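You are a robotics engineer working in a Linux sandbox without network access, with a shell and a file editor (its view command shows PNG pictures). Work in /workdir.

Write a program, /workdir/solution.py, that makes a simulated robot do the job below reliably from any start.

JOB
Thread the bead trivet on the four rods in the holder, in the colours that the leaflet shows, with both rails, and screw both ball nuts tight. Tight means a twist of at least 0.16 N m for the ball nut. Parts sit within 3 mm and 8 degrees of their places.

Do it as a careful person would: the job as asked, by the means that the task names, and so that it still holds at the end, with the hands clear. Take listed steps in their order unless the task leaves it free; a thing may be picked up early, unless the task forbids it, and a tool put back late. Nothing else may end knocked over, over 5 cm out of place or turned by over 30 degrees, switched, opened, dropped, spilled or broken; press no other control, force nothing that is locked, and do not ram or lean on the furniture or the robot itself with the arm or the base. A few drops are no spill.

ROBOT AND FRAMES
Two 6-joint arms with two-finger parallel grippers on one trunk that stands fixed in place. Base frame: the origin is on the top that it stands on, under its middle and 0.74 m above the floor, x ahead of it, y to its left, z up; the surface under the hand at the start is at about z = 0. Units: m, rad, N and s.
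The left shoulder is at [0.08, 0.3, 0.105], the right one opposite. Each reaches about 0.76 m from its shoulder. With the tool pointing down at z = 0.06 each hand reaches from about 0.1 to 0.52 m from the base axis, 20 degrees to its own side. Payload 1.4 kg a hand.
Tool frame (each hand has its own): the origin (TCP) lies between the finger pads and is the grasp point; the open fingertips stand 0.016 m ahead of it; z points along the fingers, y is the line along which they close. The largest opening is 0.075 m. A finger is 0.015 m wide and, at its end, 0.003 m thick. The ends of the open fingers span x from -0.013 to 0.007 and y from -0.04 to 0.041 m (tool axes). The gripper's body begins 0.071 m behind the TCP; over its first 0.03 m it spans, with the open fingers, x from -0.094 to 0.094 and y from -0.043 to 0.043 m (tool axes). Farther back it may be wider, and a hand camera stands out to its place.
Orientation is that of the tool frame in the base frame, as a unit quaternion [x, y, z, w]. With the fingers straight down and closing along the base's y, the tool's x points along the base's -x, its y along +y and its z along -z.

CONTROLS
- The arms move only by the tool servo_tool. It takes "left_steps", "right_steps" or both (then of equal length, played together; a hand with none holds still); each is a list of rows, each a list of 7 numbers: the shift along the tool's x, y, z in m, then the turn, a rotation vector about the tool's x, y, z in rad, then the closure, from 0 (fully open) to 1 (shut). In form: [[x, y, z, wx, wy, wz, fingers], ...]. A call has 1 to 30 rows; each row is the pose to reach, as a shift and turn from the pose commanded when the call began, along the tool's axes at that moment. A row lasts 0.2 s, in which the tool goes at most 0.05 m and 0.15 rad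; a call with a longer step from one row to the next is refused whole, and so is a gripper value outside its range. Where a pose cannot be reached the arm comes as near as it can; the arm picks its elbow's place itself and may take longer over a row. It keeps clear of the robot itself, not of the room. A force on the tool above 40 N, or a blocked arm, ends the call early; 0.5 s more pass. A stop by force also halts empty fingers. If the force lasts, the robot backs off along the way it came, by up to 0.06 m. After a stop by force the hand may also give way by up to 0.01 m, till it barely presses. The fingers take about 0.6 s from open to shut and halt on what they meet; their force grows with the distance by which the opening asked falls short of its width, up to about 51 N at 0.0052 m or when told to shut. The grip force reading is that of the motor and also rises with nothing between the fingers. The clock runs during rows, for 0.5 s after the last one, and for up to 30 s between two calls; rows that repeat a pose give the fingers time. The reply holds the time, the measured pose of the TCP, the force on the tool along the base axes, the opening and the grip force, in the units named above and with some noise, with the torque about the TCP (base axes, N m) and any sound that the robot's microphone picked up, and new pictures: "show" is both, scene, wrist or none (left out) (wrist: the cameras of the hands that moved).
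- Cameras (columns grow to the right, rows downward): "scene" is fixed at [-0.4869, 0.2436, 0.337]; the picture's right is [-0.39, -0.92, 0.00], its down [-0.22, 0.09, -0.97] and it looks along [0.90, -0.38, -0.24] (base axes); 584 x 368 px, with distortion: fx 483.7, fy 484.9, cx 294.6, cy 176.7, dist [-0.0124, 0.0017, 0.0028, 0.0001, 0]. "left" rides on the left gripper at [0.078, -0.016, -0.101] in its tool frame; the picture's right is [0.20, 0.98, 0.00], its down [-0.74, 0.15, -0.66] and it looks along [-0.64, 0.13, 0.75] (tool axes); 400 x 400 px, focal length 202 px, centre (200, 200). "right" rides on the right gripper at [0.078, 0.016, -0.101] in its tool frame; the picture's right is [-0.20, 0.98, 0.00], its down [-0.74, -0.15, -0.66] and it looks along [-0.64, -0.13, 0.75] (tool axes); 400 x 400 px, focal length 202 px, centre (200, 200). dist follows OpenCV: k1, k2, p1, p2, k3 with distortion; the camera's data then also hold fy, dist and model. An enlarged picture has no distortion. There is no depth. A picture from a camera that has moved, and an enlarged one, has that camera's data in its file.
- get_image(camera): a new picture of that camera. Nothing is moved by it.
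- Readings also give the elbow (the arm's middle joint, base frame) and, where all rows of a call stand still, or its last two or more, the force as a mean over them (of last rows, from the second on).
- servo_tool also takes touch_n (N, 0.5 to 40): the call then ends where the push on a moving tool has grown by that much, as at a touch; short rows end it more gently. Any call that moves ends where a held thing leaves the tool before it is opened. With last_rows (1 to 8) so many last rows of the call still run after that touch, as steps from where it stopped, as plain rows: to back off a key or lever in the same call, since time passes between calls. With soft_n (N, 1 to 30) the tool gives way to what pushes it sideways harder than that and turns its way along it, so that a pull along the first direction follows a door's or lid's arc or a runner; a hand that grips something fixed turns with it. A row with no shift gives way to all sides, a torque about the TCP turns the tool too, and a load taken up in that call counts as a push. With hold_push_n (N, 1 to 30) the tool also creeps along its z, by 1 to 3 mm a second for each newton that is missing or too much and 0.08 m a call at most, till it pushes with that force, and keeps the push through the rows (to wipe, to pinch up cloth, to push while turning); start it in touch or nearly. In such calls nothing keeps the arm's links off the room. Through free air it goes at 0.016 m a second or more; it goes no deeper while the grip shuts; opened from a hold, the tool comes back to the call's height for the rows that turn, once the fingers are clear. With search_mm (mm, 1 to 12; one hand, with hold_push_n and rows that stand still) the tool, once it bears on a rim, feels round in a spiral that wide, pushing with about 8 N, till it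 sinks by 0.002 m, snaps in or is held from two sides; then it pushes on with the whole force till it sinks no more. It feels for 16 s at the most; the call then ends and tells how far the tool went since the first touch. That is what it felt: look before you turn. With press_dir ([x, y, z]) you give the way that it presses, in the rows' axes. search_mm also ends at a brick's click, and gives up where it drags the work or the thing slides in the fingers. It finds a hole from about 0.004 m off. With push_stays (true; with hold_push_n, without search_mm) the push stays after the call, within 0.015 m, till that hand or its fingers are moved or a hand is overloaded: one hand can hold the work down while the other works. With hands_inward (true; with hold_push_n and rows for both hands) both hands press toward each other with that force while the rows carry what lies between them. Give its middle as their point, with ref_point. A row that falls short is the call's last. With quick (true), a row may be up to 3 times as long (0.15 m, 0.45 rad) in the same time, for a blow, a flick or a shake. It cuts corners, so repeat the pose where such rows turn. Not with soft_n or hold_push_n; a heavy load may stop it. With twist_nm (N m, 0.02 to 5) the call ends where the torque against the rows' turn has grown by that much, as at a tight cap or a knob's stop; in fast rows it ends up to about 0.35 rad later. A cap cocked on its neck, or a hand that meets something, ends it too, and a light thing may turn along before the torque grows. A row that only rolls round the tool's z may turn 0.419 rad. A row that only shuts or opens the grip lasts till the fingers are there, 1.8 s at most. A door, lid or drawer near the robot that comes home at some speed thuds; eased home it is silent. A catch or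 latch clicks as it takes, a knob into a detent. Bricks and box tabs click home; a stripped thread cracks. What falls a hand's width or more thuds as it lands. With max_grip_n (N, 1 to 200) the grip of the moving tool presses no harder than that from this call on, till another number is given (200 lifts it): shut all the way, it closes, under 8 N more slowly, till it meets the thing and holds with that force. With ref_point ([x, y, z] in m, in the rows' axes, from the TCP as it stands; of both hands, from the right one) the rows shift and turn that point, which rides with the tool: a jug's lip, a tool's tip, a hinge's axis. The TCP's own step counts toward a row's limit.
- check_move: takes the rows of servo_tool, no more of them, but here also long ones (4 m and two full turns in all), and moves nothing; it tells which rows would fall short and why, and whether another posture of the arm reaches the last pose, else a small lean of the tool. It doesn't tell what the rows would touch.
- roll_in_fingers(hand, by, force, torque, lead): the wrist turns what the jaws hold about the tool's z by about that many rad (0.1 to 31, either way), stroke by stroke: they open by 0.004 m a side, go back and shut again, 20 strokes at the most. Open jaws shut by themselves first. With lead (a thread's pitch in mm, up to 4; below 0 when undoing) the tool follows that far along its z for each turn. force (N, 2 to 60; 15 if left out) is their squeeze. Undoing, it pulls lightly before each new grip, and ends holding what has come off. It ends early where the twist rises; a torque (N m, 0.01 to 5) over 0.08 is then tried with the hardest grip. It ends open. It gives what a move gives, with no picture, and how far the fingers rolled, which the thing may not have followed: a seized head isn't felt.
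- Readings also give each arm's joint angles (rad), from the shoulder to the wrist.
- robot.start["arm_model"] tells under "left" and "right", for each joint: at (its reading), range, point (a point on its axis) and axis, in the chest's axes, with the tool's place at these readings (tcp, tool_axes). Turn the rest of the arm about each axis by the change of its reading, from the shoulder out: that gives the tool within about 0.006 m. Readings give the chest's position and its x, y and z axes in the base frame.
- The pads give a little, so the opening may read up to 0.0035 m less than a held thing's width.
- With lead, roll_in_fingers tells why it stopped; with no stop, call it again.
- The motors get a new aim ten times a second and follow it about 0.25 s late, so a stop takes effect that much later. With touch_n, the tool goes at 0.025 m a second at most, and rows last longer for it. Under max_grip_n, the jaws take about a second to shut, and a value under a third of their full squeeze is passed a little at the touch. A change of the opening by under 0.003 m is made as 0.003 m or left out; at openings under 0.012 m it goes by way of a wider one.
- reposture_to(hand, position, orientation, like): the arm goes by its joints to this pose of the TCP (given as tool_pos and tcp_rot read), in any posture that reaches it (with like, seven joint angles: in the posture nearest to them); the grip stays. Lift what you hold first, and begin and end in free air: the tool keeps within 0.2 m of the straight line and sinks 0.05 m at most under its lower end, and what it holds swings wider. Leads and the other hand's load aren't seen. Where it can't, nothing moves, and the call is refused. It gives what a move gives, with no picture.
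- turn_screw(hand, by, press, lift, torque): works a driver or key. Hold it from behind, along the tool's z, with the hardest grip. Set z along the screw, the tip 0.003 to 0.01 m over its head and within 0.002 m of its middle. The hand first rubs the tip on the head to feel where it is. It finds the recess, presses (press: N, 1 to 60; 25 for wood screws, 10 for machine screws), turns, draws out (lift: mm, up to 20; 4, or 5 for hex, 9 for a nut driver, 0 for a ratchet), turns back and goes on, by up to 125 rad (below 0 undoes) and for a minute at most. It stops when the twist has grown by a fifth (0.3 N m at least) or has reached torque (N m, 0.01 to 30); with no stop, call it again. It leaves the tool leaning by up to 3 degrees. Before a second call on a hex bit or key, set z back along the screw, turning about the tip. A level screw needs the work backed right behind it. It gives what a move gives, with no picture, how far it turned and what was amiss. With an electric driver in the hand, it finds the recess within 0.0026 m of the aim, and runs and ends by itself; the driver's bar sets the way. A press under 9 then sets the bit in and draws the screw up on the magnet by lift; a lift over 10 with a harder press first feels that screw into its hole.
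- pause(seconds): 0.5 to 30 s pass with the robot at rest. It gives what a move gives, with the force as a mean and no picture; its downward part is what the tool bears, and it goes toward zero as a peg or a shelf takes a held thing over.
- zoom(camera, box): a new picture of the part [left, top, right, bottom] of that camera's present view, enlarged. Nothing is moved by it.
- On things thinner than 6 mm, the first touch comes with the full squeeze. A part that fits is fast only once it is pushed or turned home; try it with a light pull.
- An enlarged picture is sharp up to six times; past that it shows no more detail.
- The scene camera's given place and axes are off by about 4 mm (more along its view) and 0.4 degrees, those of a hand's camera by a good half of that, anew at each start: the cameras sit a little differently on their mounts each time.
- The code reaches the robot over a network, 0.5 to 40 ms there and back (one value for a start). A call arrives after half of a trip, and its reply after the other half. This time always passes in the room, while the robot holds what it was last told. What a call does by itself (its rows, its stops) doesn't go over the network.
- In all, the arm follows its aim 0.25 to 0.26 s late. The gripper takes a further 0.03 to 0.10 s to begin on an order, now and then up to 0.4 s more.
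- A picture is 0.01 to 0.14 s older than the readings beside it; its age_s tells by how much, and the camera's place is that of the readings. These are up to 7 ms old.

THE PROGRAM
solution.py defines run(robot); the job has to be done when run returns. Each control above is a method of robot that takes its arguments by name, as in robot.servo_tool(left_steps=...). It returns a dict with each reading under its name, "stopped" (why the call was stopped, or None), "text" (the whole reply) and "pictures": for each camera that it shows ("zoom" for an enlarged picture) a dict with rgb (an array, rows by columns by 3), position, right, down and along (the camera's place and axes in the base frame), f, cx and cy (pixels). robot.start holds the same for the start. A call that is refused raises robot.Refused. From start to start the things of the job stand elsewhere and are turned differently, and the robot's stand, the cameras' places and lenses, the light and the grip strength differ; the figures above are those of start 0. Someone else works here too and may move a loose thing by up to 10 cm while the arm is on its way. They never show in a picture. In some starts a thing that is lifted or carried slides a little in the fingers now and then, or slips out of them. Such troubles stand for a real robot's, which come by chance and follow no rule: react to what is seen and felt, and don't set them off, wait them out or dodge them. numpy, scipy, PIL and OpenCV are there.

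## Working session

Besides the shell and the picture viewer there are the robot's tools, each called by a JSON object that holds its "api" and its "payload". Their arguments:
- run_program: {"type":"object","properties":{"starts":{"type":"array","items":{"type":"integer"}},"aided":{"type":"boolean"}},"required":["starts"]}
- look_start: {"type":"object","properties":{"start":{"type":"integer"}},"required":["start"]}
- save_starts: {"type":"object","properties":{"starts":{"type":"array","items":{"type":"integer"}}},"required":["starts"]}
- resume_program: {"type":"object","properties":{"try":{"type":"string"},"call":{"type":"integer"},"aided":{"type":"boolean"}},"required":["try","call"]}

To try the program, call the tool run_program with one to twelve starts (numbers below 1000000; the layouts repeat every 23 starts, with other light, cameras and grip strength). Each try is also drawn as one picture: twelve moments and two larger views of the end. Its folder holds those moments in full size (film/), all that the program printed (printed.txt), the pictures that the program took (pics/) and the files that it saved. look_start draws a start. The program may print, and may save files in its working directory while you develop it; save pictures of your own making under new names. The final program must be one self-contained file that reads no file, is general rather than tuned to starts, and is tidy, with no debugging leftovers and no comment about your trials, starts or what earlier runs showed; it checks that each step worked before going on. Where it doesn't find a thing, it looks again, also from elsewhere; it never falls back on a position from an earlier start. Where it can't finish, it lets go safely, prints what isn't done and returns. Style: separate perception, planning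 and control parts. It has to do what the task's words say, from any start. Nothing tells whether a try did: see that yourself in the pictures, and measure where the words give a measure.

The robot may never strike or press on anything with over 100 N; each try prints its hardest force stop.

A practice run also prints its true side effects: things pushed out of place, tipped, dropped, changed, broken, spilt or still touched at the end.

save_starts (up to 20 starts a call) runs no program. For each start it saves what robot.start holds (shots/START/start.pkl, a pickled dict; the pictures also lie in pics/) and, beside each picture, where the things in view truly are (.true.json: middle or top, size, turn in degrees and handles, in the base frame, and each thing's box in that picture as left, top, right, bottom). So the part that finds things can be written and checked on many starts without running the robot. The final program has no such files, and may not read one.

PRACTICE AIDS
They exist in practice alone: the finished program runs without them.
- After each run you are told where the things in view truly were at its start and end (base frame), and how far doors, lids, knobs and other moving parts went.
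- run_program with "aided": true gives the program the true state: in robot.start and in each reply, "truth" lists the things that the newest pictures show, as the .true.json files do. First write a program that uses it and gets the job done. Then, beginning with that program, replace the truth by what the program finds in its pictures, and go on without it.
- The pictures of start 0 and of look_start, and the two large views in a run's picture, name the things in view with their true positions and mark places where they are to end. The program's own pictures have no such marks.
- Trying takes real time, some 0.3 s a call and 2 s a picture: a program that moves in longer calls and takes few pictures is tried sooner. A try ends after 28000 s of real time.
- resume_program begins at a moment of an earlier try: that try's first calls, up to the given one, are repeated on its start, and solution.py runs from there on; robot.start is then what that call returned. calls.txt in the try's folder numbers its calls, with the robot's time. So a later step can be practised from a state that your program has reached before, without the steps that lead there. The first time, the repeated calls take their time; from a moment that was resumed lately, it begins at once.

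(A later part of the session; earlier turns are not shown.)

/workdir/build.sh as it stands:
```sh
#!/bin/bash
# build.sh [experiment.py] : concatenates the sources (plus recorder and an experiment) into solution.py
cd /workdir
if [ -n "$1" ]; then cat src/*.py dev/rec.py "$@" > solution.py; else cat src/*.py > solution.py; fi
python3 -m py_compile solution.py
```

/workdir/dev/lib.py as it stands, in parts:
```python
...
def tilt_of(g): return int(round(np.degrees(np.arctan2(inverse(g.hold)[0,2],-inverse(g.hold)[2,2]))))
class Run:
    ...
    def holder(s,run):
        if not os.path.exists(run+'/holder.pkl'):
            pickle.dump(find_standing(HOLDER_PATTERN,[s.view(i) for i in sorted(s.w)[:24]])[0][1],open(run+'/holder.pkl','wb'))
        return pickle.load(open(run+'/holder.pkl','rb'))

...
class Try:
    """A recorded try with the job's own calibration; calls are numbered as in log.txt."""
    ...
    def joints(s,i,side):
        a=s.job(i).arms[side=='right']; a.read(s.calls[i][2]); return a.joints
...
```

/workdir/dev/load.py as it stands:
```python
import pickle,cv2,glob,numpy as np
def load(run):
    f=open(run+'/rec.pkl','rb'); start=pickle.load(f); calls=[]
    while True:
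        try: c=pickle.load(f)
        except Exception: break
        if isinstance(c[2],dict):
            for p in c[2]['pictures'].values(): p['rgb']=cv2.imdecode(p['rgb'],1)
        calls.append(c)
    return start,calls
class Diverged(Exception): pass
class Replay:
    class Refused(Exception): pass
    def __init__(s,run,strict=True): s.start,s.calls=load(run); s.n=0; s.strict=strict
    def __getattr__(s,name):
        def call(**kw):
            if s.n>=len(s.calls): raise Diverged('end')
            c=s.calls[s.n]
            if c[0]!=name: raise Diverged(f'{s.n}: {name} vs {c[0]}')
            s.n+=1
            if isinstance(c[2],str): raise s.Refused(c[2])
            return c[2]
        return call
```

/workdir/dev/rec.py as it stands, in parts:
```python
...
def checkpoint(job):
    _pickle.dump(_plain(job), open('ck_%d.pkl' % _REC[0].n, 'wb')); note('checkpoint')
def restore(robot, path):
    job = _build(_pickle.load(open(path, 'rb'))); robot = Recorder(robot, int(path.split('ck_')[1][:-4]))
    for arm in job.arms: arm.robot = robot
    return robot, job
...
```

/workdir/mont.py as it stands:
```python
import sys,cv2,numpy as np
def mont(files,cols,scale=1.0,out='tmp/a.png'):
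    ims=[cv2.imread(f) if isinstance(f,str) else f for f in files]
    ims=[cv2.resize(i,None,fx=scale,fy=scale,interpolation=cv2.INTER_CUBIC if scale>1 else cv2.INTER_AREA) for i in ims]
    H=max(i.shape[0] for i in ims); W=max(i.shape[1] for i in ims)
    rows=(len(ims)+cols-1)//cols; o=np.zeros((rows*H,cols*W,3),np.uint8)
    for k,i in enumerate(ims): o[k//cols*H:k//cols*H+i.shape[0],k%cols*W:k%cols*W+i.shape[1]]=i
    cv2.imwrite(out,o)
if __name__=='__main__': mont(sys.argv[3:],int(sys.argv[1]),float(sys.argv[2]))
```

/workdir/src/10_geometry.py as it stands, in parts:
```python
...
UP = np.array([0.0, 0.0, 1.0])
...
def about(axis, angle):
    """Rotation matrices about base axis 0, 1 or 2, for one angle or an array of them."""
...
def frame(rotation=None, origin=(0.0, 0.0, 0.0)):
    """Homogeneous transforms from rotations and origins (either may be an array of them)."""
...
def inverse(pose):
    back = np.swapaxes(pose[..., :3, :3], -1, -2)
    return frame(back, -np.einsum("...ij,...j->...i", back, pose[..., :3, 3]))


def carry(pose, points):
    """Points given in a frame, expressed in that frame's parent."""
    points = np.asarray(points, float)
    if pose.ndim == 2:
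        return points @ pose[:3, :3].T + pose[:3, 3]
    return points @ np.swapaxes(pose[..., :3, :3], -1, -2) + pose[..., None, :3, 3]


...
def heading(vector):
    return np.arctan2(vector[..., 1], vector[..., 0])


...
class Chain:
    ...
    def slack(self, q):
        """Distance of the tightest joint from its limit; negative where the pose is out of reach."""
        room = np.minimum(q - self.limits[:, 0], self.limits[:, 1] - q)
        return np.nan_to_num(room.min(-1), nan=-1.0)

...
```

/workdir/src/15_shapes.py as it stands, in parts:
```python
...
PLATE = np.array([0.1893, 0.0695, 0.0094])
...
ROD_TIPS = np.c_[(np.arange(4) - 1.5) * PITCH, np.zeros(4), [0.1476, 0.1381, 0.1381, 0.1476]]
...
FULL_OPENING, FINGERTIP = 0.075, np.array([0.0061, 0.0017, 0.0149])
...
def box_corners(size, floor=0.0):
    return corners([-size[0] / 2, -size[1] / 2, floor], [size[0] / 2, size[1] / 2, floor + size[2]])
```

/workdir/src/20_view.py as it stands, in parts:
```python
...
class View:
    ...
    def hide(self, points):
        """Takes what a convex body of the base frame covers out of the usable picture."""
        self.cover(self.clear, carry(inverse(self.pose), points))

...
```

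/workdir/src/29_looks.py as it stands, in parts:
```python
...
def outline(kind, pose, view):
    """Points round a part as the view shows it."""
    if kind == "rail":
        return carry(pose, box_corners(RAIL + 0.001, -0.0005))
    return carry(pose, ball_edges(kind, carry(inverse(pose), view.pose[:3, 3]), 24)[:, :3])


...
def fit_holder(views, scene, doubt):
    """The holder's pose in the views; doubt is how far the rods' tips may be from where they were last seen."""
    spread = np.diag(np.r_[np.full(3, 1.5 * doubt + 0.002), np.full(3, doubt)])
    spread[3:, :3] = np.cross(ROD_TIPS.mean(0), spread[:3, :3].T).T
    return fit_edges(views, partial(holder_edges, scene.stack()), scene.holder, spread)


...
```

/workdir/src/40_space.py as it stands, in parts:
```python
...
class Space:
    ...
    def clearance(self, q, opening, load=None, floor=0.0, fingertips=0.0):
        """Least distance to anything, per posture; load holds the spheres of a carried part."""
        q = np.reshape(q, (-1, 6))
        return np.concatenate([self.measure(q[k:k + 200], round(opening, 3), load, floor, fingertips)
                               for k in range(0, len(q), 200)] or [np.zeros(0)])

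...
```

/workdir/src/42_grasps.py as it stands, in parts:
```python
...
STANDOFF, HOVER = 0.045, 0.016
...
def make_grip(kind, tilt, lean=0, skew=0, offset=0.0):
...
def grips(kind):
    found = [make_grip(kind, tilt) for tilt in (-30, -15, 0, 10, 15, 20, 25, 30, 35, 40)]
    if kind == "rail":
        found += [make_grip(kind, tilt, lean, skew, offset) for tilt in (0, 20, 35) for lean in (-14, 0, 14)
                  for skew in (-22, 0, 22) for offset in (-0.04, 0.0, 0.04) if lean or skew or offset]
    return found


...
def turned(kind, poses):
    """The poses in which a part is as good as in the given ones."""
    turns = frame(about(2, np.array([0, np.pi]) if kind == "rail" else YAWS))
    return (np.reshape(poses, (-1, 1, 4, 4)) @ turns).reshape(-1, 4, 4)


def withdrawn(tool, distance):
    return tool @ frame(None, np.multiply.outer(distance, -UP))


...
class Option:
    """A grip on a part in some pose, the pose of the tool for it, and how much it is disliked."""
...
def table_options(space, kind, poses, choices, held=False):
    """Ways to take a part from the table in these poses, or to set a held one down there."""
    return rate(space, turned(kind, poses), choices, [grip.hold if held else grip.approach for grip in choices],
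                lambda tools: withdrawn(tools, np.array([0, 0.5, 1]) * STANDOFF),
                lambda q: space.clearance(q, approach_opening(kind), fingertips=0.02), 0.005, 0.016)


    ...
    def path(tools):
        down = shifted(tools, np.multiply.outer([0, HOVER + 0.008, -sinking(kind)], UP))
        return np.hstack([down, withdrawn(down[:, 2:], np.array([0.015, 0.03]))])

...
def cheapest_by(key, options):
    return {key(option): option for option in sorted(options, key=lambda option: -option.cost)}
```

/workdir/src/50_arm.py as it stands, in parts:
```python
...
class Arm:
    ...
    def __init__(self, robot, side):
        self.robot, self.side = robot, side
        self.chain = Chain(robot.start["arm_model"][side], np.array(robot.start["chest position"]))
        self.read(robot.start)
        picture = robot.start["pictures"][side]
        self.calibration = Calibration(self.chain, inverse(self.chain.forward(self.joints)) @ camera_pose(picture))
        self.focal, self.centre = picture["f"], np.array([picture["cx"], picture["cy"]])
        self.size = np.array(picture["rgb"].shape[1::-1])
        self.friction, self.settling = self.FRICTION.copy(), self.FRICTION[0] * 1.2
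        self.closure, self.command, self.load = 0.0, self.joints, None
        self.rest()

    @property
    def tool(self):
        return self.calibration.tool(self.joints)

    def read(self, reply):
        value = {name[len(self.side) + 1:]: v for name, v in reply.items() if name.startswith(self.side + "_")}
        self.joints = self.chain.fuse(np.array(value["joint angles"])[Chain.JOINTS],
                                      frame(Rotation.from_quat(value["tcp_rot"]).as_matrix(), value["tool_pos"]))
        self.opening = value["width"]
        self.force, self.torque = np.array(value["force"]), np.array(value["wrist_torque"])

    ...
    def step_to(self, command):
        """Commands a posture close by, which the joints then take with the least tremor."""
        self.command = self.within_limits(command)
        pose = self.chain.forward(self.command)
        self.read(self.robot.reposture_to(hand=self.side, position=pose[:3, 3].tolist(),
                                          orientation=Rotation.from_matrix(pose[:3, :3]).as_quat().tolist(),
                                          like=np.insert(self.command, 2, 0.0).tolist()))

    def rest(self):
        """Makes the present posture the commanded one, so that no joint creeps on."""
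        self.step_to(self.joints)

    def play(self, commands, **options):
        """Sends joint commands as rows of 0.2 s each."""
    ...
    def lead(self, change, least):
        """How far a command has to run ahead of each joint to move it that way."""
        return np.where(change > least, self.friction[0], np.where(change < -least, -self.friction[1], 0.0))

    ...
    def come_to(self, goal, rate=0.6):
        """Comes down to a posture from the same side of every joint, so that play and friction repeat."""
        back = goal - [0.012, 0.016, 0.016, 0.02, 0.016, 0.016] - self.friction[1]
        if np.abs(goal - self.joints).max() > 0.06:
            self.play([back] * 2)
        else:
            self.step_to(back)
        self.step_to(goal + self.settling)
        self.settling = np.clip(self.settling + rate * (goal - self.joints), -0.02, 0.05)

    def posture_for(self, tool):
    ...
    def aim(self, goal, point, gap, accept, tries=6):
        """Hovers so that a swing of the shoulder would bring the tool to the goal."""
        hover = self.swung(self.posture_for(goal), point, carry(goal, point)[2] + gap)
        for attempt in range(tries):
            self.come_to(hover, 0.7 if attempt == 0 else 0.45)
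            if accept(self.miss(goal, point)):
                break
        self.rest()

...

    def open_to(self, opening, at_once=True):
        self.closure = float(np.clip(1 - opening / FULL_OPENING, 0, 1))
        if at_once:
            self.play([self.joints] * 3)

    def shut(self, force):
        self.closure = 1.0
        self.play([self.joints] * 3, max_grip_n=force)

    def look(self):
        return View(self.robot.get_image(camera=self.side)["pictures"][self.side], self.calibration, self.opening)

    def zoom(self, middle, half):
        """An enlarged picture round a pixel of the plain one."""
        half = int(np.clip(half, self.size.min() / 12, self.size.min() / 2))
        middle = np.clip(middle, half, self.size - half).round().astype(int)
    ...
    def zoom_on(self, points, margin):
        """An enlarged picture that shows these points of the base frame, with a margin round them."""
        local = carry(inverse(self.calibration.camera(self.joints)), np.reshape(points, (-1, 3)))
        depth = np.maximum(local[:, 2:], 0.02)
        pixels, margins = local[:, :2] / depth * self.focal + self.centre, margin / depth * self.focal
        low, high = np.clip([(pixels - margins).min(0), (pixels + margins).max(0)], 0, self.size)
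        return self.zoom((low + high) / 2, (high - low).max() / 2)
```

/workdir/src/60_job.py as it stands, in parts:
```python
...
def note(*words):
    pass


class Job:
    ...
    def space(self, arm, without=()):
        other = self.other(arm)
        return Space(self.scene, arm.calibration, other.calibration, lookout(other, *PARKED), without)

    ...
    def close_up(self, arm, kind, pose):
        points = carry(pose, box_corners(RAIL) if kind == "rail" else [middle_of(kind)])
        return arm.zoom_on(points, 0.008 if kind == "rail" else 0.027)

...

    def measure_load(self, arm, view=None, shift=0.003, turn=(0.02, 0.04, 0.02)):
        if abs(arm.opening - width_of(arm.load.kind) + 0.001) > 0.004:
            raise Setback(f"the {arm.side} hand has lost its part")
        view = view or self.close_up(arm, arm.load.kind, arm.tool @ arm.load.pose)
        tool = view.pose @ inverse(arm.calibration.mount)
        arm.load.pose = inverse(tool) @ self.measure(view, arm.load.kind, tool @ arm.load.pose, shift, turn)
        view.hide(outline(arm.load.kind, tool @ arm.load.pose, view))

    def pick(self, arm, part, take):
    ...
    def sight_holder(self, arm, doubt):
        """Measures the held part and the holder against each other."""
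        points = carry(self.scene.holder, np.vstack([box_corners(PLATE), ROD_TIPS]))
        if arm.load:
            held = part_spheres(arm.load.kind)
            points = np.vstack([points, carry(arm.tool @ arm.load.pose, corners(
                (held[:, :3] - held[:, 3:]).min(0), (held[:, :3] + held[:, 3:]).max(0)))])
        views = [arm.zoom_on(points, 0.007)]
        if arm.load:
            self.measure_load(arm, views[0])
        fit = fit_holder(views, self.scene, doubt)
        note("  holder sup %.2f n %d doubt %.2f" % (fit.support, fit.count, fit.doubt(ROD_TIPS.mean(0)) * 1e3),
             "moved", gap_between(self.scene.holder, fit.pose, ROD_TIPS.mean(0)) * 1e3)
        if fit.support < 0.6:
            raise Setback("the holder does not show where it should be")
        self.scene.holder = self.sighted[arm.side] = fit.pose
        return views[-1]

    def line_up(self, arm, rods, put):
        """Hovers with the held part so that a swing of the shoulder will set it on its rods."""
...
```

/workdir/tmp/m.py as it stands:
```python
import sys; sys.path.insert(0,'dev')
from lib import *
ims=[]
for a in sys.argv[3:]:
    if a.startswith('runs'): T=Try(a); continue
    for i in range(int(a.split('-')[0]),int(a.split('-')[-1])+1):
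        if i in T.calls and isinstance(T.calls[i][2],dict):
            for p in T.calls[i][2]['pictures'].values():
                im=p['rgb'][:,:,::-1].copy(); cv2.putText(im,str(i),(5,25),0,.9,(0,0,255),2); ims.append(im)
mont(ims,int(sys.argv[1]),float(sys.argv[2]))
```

```bash
cd /workdir; python3 - <<'EOF'
f='src/50_arm.py'
s=open(f).read()
s=s.replace('''        self.step_to(goal + self.settling)
''','''        self.step_to(goal + self.settling)
        self.play([self.command, self.command, goal])
''').replace('''                break
        self.rest()

    def dip''','''                break

    def dip''').replace("self.come_to(hover, 0.7 if attempt == 0 else 0.45)","self.come_to(hover, max(0.7 / (1 + attempt), 0.3))")
s=s.replace('''        self.opening = value["width"]
''','''        self.opening, self.squeeze = value["width"], value["grip_force"]
''')
a=s.index('    def open_to(self'); b=s.index('    def look(self')
s=s[:a]+'''    def open_to(self, opening, at_once=True):
        self.closure = float(np.clip(1 - opening / FULL_OPENING, 0, 1))
        for _ in range(3 * at_once):
            self.play([self.joints] * 2)
            if self.opening > opening - 0.003:
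                break

    def shut(self, force):
        self.closure = 1.0
        for _ in range(4):
            self.play([self.joints] * 4, max_grip_n=force)
            if self.squeeze > 0.7 * force or self.opening < 0.005:
                break

'''+s[b:]
open(f,'w').write(s)
f='src/60_job.py'
s=open(f).read()
a=s.index('        points = carry(self.scene.holder, np.vstack([box_corners(PLATE), ROD_TIPS]))'); b=s.index('        fit = fit_holder(views')
s=s[:a]+'''        views = [self.measure_load(arm)] if arm.load else []
        views.append(arm.zoom_on(carry(self.scene.holder, np.vstack([box_corners(PLATE), ROD_TIPS])), 0.01))
        for view in views if arm.load else []:
            view.hide(outline(arm.load.kind, arm.tool @ arm.load.pose, view))
'''+s[b:]
s=s.replace('''        view.hide(outline(arm.load.kind, tool @ arm.load.pose, view))
''','''        return view
''').replace("def measure_load(self, arm, view=None, shift","def measure_load(self, arm, shift").replace("view = view or self.close_up(","view = self.close_up(")
open(f,'w').write(s)
EOF
cat > tmp/t5.py <<'EOF'
import sys; sys.path.insert(0,'dev')
from lib import *
for run in ('runs/015_start11','runs/015_start2','runs/015_start0'):
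  job=Try(run).job(); sc=job.scene
  sc.threaded=[s for row in [['pink']*4]*2+['rail']+[['pink']*4]*2+['rail'] for s in ([('rail',[0,1,2,3])] if row == 'rail' else [(k,[i]) for i,k in enumerate(row)])]
  for arm in job.arms:
    sp=job.space(arm)
    for rod in (0,3):
        for tilt in (10,15,20,25,30,35):
            g=make_grip('nut',tilt); yaws=np.radians(np.arange(-180,180,5))
            P=sc.holder@frame(about(2,yaws),ROD_TIPS[rod]-.002*UP)@inverse(g.hold)
            q=arm.calibration.joints(P); sl=arm.chain.slack(q); ok=sl>.06
            cl=np.zeros(len(q)); cl[ok]=sp.clearance(q[ok],.044)
            if ok.any(): print(run[-7:],arm.side,rod,tilt,''.join('#' if o and c>.003 else '+' if o else '.' for o,c in zip(ok,cl)),5*(ok&(cl>.003)).sum())
EOF
python3 tmp/t5.py
```

```text
start11 left 0 10 ...........###################.......................................... 95
start11 left 0 15 ........##########################...................................... 130
start11 left 0 20 ......#############################..................................... 145
start11 left 0 25 ......#############################..................................... 145
start11 left 0 30 ......####+##++#####################.................................... 135
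start11 left 0 35 ......######+#+++###################.................................... 130
start11 left 3 15 ............######################...................................... 110
start11 left 3 20 ..........##########################.................................... 130
start11 left 3 25 .........############################................................... 140
start11 left 3 30 ........##############++##+##########................................... 130
start11 left 3 35 ........############+++#+#############.................................. 130
start11 right 0 25 ................................############............................ 60
start11 right 0 30 ............................####################........................ 100
start11 right 0 35 ...........................######################....................... 110
_start2 left 0 25 ..#########............................................................. 45
_start2 left 0 30 ##########+##++#......................................................## 75
_start2 left 0 35 ############+#+++#..................................................#### 90
_start2 left 3 15 ###############......................................................... 75
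_start2 left 3 20 ###################.................................................#### 115
_start2 left 3 25 #####################..............................................##### 130
_start2 left 3 30 ######################............................................###### 140
_start2 left 3 35 ####################++...........................................####### 135
_start2 right 0 15 ...............####################..................................... 100
_start2 right 0 20 .............#########################.................................. 125
_start2 right 0 25 ............##########################.................................. 130
_start2 right 0 30 ...........##++########################................................. 130
_start2 right 0 35 ...........#+#+++######################................................. 120
_start2 right 3 15 ......................##########........................................ 50
_start2 right 3 20 .................####################................................... 100
_start2 right 3 25 ...............########################................................. 120
_start2 right 3 30 ..............########++##+#############................................ 115
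_start2 right 3 35 .............#######+++#+###############................................ 115
_start0 left 0 35 #####............................................................####### 60
_start0 left 3 20 #####...........................................................######## 65
_start0 left 3 25 #########...................................................############ 105
_start0 left 3 30 ##########................................................############## 120
_start0 left 3 35 ###########...............................................############## 125
_start0 right 0 10 .###############################........................................ 155
_start0 right 0 15 ################################........................................ 160
_start0 right 0 20 ################################.......................................# 165
_start0 right 0 25 ################################.......................................# 165
_start0 right 0 30 ##########+##++#################.......................................# 150
_start0 right 0 35 ############+#+++###############.......................................# 145
_start0 right 3 10 ..##################################.................................... 170
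_start0 right 3 15 .##################################..................................... 170
_start0 right 3 20 .##################################..................................... 170
_start0 right 3 25 .##################################..................................... 170
_start0 right 3 30 .#####################++##+########..................................... 155
_start0 right 3 35 ..##################+++#+#########...................................... 140
```

```bash
cd /workdir; ls runs/015_start11/ck* | tail -3; cat > exp/n1.py <<'EOF'


def arc(job,arm,rod,hold):
    yaws=np.radians(np.arange(-180,180,5)); sp=job.space(arm)
    P=job.scene.holder@frame(about(2,yaws),ROD_TIPS[rod]-.002*UP)@inverse(hold)
    q=arm.calibration.joints(P); ok=arm.chain.slack(q)>.08
    ok[ok]=sp.clearance(q[ok],.044)>.002
    k=np.argmin(ok); yaws=np.r_[yaws[k:],yaws[:k]+2*np.pi]; lab,n=ndimage.label(np.roll(ok,-k))
    best=yaws[lab==1+np.argmax(np.bincount(lab)[1:])]
    return best[-1],best[0]

def swing(arm,poses,**opt):
    Q=arm.calibration.joints(poses); C=Q+arm.lead(np.diff(np.vstack([arm.joints,Q]),axis=0),0.004)
    arm.play(list(C)+[C[-1]],**opt)

def run(robot):
    robot,job=restore(robot,'/workdir/runs/015_start11/ck_766.pkl')
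    arm=job.arms[0]; rod=0
    part=[p for p in job.scene.loose if p.kind=='nut'][1]
    opts=table_options(job.space(arm,[part]),'nut',part.pose,[g for g in grips('nut')[4:6]])
    note([round(o.cost,1) for o in opts])
    job.pick(arm,part,min(opts,key=lambda o:o.cost))
    a,b=arc(job,arm,rod,arm.load.pose); note('arc',np.degrees([a,b]))
    job.line_up(arm,[rod],Option(None,job.scene.holder@frame(about(2,a-.1),ROD_TIPS[rod]),None,0))
    checkpoint(job)
    def state(tag):
        L=inverse(job.scene.holder)@arm.tool@hold
        note(tag,(L[:3,3]-ROD_TIPS[rod])*1e3,'yaw %.0f'%np.degrees(heading(L[:3,0])),'tilt',np.degrees(L[:2,2]),'F',arm.force,'T',arm.torque*100,'w %.1f'%(arm.opening*1e3))
    hold=arm.load.pose
    arm.dip(arm.load.place,carry(job.scene.holder,ROD_TIPS[rod])[2]-.012); state('sunk')
    job.sight_holder(arm,.002); hold=arm.load.pose; state('seen')
    def pose(yaw,z): return job.scene.holder@frame(about(2,yaw),ROD_TIPS[rod]+z*UP)@inverse(hold)
    def height(): return (inverse(job.scene.holder)@arm.tool@hold)[2,3]-ROD_TIPS[rod,2]
    z=height()
    swing(arm,pose(np.linspace(a-.1,b,20)[1:],z-.004)); state('turned')
    job.sight_holder(arm,.002); hold=arm.load.pose; state('seen'); checkpoint(job)
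    for k in range(3):
        z=height(); arm.open_to(.044); arm.load=None
        arm.zoom_on(carry(job.scene.holder,ROD_TIPS[rod]+.005*UP),.03)
        swing(arm,pose(np.linspace(b,a,20)[1:],z)); state('back')
        arm.zoom_on(carry(job.scene.holder,ROD_TIPS[rod]+.005*UP),.03)
        arm.shut(15); state('shut')
        swing(arm,pose(np.linspace(a,b,20)[1:],z-.002),twist_nm=.2); state('turned')
    checkpoint(job)
EOF
./build.sh exp/n1.py
```

```text
runs/015_start11/ck_681.pkl
runs/015_start11/ck_766.pkl
runs/015_start11/ck_77.pkl
```

{"api": "resume_program", "payload": {"try": "015_start11", "call": 766}}

```text
start 11: the program crashed; ended at 803 s after 0 calls; force stops 0; side effects: none; picture: runs/017_start11/film.png
truly, at the start (base frame, m): trivet bead middle [0.188, 0.069, 0.015], turned -119.0 degrees; trivet bead middle [0.439, 0.368, 0.015], turned -143.0 degrees; trivet bead middle [0.385, 0.26, 0.015], turned -143.0 degrees; trivet bead middle [0.241, 0.163, 0.015], turned -119.0 degrees; trivet bead middle [0.471, 0.325, 0.015], turned -143.0 degrees; trivet bead middle [0.482, 0.4, 0.015], turned -143.0 degrees; trivet bead middle [0.352, 0.303, 0.015], turned -143.0 degrees; trivet bead middle [0.167, 0.142, 0.015], turned -119.0 degrees; trivet rail middle [0.652, 0.259, 0.007], turned -114.0 degrees; trivet bead middle [0.396, 0.336, 0.015], turned -143.0 degrees; trivet bead middle [0.514, 0.357, 0.015], turned -143.0 degrees; trivet bead middle [0.214, 0.116, 0.015], turned -119.0 degrees; trivet bead middle [0.115, 0.048, 0.015], turned -119.0 degrees; trivet bead middle [0.193, 0.189, 0.015], turned -119.0 degrees; trivet bead middle [0.141, 0.095, 0.015], turned -119.0 degrees; trivet bead middle [0.428,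 0.292, 0.015], turned -143.0 degrees
truly, at the end (base frame, m): trivet bead middle [0.39, 0.114, 0.056], turned -33.0 degrees; trivet bead middle [0.427, 0.152, 0.113], turned -158.0 degrees; trivet bead middle [0.39, 0.115, 0.035], turned -132.0 degrees; trivet bead middle [0.428, 0.152, 0.035], turned -54.0 degrees; trivet bead middle [0.389, 0.114, 0.092], turned -118.0 degrees; trivet bead middle [0.409, 0.133, 0.056], turned -157.0 degrees; trivet bead middle [0.371, 0.095, 0.035], turned -139.0 degrees; trivet bead middle [0.408, 0.133, 0.092], turned -98.0 degrees; trivet rail middle [0.4, 0.123, 0.131], turned 45.0 degrees; trivet bead middle [0.371, 0.095, 0.092], turned -55.0 degrees; trivet bead middle [0.37, 0.096, 0.056], turned -138.0 degrees; trivet bead middle [0.427, 0.151, 0.056], turned -157.0 degrees; trivet bead middle [0.427, 0.152, 0.092], turned -74.0 degrees; trivet bead middle [0.408, 0.133, 0.035], turned -23.0 degrees; trivet bead middle [0.409, 0.133, 0.113], turned -22.0 degrees; trivet bead middle [0.39, 0.114, 0.113], turned -46.0 degrees
Traceback (most recent call last):
  File "solution.py", line 1837, in run
    job.pick(arm,part,min(opts,key=lambda o:o.cost))
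                      ~~~^^^^^^^^^^^^^^^^^^^^^^^^^^
ValueError: min() iterable argument is empty
```

```bash
cd /workdir; d=$(ls -d runs/* | tail -1); echo $d; cut -c1-170 $d/log.txt
```

```text
runs/017_start11
766 []
```

```bash
cd /workdir; cat > tmp/t6.py <<'EOF'
import sys; sys.path.insert(0,'dev')
from lib import *
job=Try('runs/015_start11').job()
for arm in job.arms:
  for part in [p for p in job.scene.loose if p.kind=='nut']:
    opts=table_options(job.space(arm,[part]),'nut',part.pose,grips('nut'))
    print(arm.side,part.place,{tilt_of(g):round(o.cost,1) for g,o in cheapest_by(lambda o:o.grip,opts).items()})
print([(p.kind,p.place) for p in job.scene.loose],job.scene.holder[:3,3],job.scene.leaflet[:3,3])
EOF
python3 tmp/t6.py
```

```text
left [ 0.4312 -0.0064  0.    ] {-30: np.float64(7.4), -15: np.float64(4.2), 40: np.float64(1.3), 35: np.float64(0.8), 0: np.float64(2.5), 10: np.float64(0.5), 30: np.float64(0.4), 15: np.float64(0.2), 25: np.float64(0.2), 20: np.float64(0.1)}
left [0.3943 0.0559 0.    ] {}
right [ 0.4312 -0.0064  0.    ] {0: np.float64(2.1), 35: np.float64(0.6), 40: np.float64(1.0), 20: np.float64(0.1), 30: np.float64(0.3), 10: np.float64(0.4), 25: np.float64(0.1), 15: np.float64(0.2)}
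right [0.3943 0.0559 0.    ] {}
[('nut', array([ 0.4312, -0.0064,  0.    ])), ('nut', array([0.3943, 0.0559, 0.    ]))] [0.3891 0.1275 0.0036] [ 0.4927 -0.0406  0.    ]
```

```bash
cd /workdir; cat > tmp/t6.py <<'EOF'
import sys; sys.path.insert(0,'dev')
from lib import *
T=Try('runs/015_start11'); job=T.job()
part=job.scene.loose[1]
for arm in job.arms:
  sp=job.space(arm,[part])
  for tilt in (-30,-15,0,10,20,30,40):
   for lean in (-20,0,20):
    g=make_grip('nut',tilt,lean); P=turned('nut',part.pose)@inverse(g.approach)
    q=arm.calibration.joints(withdrawn(P[:,None],np.array([0,.5,1])*STANDOFF)); ok=arm.chain.slack(q).min(1)>.05
    cl=np.full(len(q),-1.); 
    if ok.any(): cl[ok]=sp.clearance(q[ok],.048,fingertips=.02).reshape(-1,3).min(1)
    print(arm.side,tilt,lean,''.join('.' if c==-1 else '-' if c<0 else str(min(9,int(c*1e3))) for c in cl))
EOF
python3 tmp/t6.py;  python3 tmp/m.py 3 1 runs/015_start11 766 453-462
```

```text
left -30 -20 ..-------..........--...............
left -30 0 .....-----..........-----...........
left -30 20 .........--..........-------........
left -15 -20 ---------..........-................
left -15 0 ....-----...........------..........
left -15 20 .....................---------......
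left 0 -20 --------.........................---
left 0 0 ---------............---------------
left 0 20 .....................-----------3...
left 10 -20 --------......................------
left 10 0 --------.............---------------
left 10 20 .....................-----------71--
left 20 -20 --------....................--------
left 20 0 --------..............--------------
left 20 20 --....................--------------
left 30 -20 --------...................---------
left 30 0 -------................-------------
left 30 20 --....................--------------
left 40 -20 -------....................---------
left 40 0 ------..................------------
left 40 20 ---...................--------------
right -30 -20 ............-----...................
right -30 0 ...............---...........-02....
right -30 20 ..................-...........-23--.
right -15 -20 ..........-------...................
right -15 0 ...............---...........---....
right -15 20 ..............................---32-
right 0 -20 ........---------...................
right 0 0 ...............--............--.....
right 0 20 ---...........................--320-
right 10 -20 .....------------...................
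right 10 0 -------------.....................--
right 10 20 ------........................--71--
right 20 -20 ...--------------...................
right 20 0 -------------....................---
right 20 20 --------......................------
right 30 -20 .--------------1....................
right 30 0 --------------...................---
right 30 20 --------0.....................------
right 40 -20 ----------------....................
right 40 0 -------------....................---
right 40 20 ----------.....................-----
```

View /workdir/runs/015_start11/film.png

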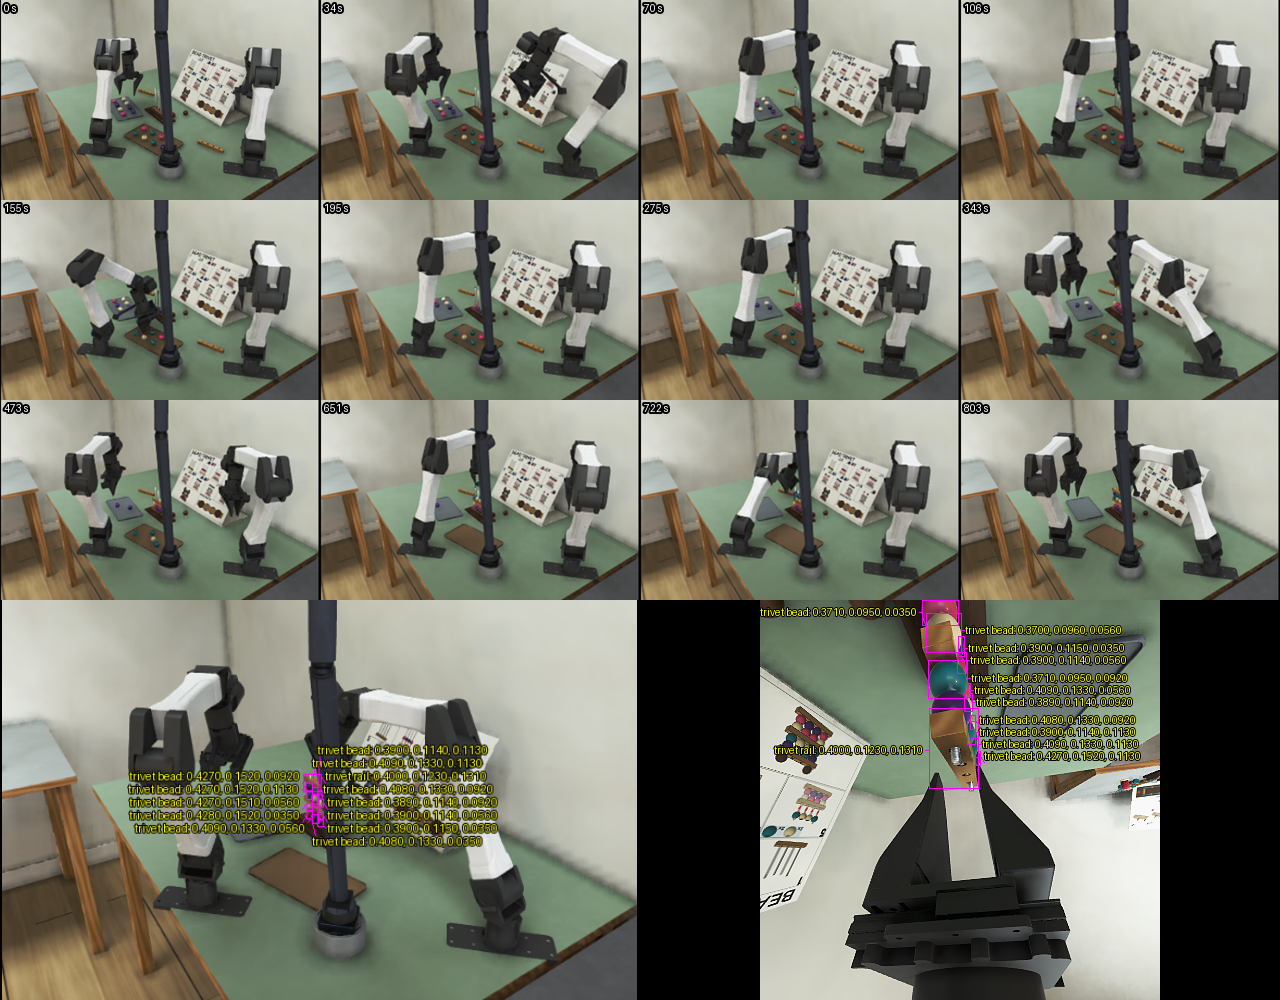

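```bash
cd /workdir; sed -i "s/if p.kind=='nut'\]\[1\]/if p.kind=='nut'][0]/" exp/n1.py; ./build.sh exp/n1.py
```

```text
(no output)
```

{"api": "resume_program", "payload": {"try": "015_start11", "call": 766}}

```text
start 11: the program crashed; ended at 816 s after 3 calls; force stops 0; side effects: none; picture: runs/018_start11/film.png
truly, at the start (base frame, m): trivet bead middle [0.188, 0.069, 0.015], turned -119.0 degrees; trivet bead middle [0.439, 0.368, 0.015], turned -143.0 degrees; trivet bead middle [0.385, 0.26, 0.015], turned -143.0 degrees; trivet bead middle [0.241, 0.163, 0.015], turned -119.0 degrees; trivet bead middle [0.471, 0.325, 0.015], turned -143.0 degrees; trivet bead middle [0.482, 0.4, 0.015], turned -143.0 degrees; trivet bead middle [0.352, 0.303, 0.015], turned -143.0 degrees; trivet bead middle [0.167, 0.142, 0.015], turned -119.0 degrees; trivet rail middle [0.652, 0.259, 0.007], turned -114.0 degrees; trivet bead middle [0.396, 0.336, 0.015], turned -143.0 degrees; trivet bead middle [0.514, 0.357, 0.015], turned -143.0 degrees; trivet bead middle [0.214, 0.116, 0.015], turned -119.0 degrees; trivet bead middle [0.115, 0.048, 0.015], turned -119.0 degrees; trivet bead middle [0.193, 0.189, 0.015], turned -119.0 degrees; trivet bead middle [0.141, 0.095, 0.015], turned -119.0 degrees; trivet bead middle [0.428, 0.292, 0.015], turned -143.0 degrees
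truly, at the end (base frame, m): trivet bead middle [0.39, 0.114, 0.056], turned -33.0 degrees; trivet bead middle [0.427, 0.151, 0.113], turned -158.0 degrees; trivet bead middle [0.39, 0.114, 0.035], turned -132.0 degrees; trivet bead middle [0.428, 0.152, 0.035], turned -54.0 degrees; trivet bead middle [0.39, 0.114, 0.092], turned -118.0 degrees; trivet bead middle [0.409, 0.133, 0.056], turned -158.0 degrees; trivet bead middle [0.371, 0.095, 0.035], turned -139.0 degrees; trivet bead middle [0.409, 0.133, 0.092], turned -98.0 degrees; trivet rail middle [0.4, 0.123, 0.131], turned 45.0 degrees; trivet bead middle [0.371, 0.095, 0.092], turned -55.0 degrees; trivet bead middle [0.371, 0.095, 0.056], turned -138.0 degrees; trivet bead middle [0.428, 0.151, 0.056], turned -157.0 degrees; trivet bead middle [0.427, 0.151, 0.092], turned -74.0 degrees; trivet bead middle [0.408, 0.133, 0.035], turned -23.0 degrees; trivet bead middle [0.409, 0.133, 0.113], turned -22.0 degrees; trivet bead middle [0.39, 0.113, 0.113], turned -45.0 degrees
Traceback (most recent call last):
  File "solution.py", line 1837, in run
    job.pick(arm,part,min(opts,key=lambda o:o.cost))
    ~~~~~~~~^^^^^^^^^^^^^^^^^^^^^^^^^^^^^^^^^^^^^^^^
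  File "solution.py", line 1649, in pick
    self.locate(arm, part)
    ~~~~~~~~~~~^^^^^^^^^^^
  File "solution.py", line 1624, in locate
    raise Setback(f"the {part.kind} part is not where it was")
<run_path>.Setback: the nut part is not where it was
```

```bash
cd /workdir; d=$(ls -d runs/* | tail -1); echo $d; cut -c1-170 $d/log.txt
```

```text
runs/018_start11
766 [np.float64(0.4), np.float64(0.5), np.float64(0.6), np.float64(0.9), np.float64(1.5), np.float64(1.5), np.float64(0.9), np.float64(0.2), np.float64(0.3), np.float64(0
769 new nut [344. -21.  10.]
```

```bash
cd /workdir; ls; wc -l src/*.py exp/*.py dev/*.py; cat build.sh; cat exp/n1.py
```

```text
__pycache__
build.sh
dev
exp
kin.py
mont.py
pics
runs
shots
solution.py
src
start0
tmp
    13 src/00_head.py
   167 src/10_geometry.py
    56 src/15_shapes.py
    51 src/17_scene.py
   115 src/20_view.py
   138 src/22_balls.py
   120 src/24_calibrate.py
    95 src/26_patterns.py
   172 src/28_edges.py
    37 src/29_looks.py
   150 src/40_space.py
   112 src/42_grasps.py
    62 src/44_plans.py
   199 src/50_arm.py
   284 src/60_job.py
    64 exp/base.py
    18 exp/e1.py
    24 exp/e2.py
    35 exp/e3.py
    14 exp/e4.py
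    18 exp/e5.py
    23 exp/e6.py
    50 exp/f1.py
    44 exp/f2.py
    10 exp/f3.py
    25 exp/g1.py
    44 exp/n1.py
   109 dev/lib.py
    23 dev/load.py
    44 dev/rec.py
  2316 total
#!/bin/bash
# build.sh [experiment.py] : concatenates the sources (plus recorder and an experiment) into solution.py
cd /workdir
if [ -n "$1" ]; then cat src/*.py dev/rec.py "$@" > solution.py; else cat src/*.py > solution.py; fi
python3 -m py_compile solution.py


def arc(job,arm,rod,hold):
    yaws=np.radians(np.arange(-180,180,5)); sp=job.space(arm)
    P=job.scene.holder@frame(about(2,yaws),ROD_TIPS[rod]-.002*UP)@inverse(hold)
    q=arm.calibration.joints(P); ok=arm.chain.slack(q)>.08
    ok[ok]=sp.clearance(q[ok],.044)>.002
    k=np.argmin(ok); yaws=np.r_[yaws[k:],yaws[:k]+2*np.pi]; lab,n=ndimage.label(np.roll(ok,-k))
    best=yaws[lab==1+np.argmax(np.bincount(lab)[1:])]
    return best[-1],best[0]

def swing(arm,poses,**opt):
    Q=arm.calibration.joints(poses); C=Q+arm.lead(np.diff(np.vstack([arm.joints,Q]),axis=0),0.004)
    arm.play(list(C)+[C[-1]],**opt)

def run(robot):
    robot,job=restore(robot,'/workdir/runs/015_start11/ck_766.pkl')
    arm=job.arms[0]; rod=0
    part=[p for p in job.scene.loose if p.kind=='nut'][0]
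    opts=table_options(job.space(arm,[part]),'nut',part.pose,[g for g in grips('nut')[4:6]])
    note([round(o.cost,1) for o in opts])
    job.pick(arm,part,min(opts,key=lambda o:o.cost))
    a,b=arc(job,arm,rod,arm.load.pose); note('arc',np.degrees([a,b]))
    job.line_up(arm,[rod],Option(None,job.scene.holder@frame(about(2,a-.1),ROD_TIPS[rod]),None,0))
    checkpoint(job)
    def state(tag):
        L=inverse(job.scene.holder)@arm.tool@hold
        note(tag,(L[:3,3]-ROD_TIPS[rod])*1e3,'yaw %.0f'%np.degrees(heading(L[:3,0])),'tilt',np.degrees(L[:2,2]),'F',arm.force,'T',arm.torque*100,'w %.1f'%(arm.opening*1e3))
    hold=arm.load.pose
    arm.dip(arm.load.place,carry(job.scene.holder,ROD_TIPS[rod])[2]-.012); state('sunk')
    job.sight_holder(arm,.002); hold=arm.load.pose; state('seen')
    def pose(yaw,z): return job.scene.holder@frame(about(2,yaw),ROD_TIPS[rod]+z*UP)@inverse(hold)
    def height(): return (inverse(job.scene.holder)@arm.tool@hold)[2,3]-ROD_TIPS[rod,2]
    z=height()
    swing(arm,pose(np.linspace(a-.1,b,20)[1:],z-.004)); state('turned')
    job.sight_holder(arm,.002); hold=arm.load.pose; state('seen'); checkpoint(job)
    for k in range(3):
        z=height(); arm.open_to(.044); arm.load=None
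        arm.zoom_on(carry(job.scene.holder,ROD_TIPS[rod]+.005*UP),.03)
        swing(arm,pose(np.linspace(b,a,20)[1:],z)); state('back')
        arm.zoom_on(carry(job.scene.holder,ROD_TIPS[rod]+.005*UP),.03)
        arm.shut(15); state('shut')
        swing(arm,pose(np.linspace(a,b,20)[1:],z-.002),twist_nm=.2); state('turned')
    checkpoint(job)
```

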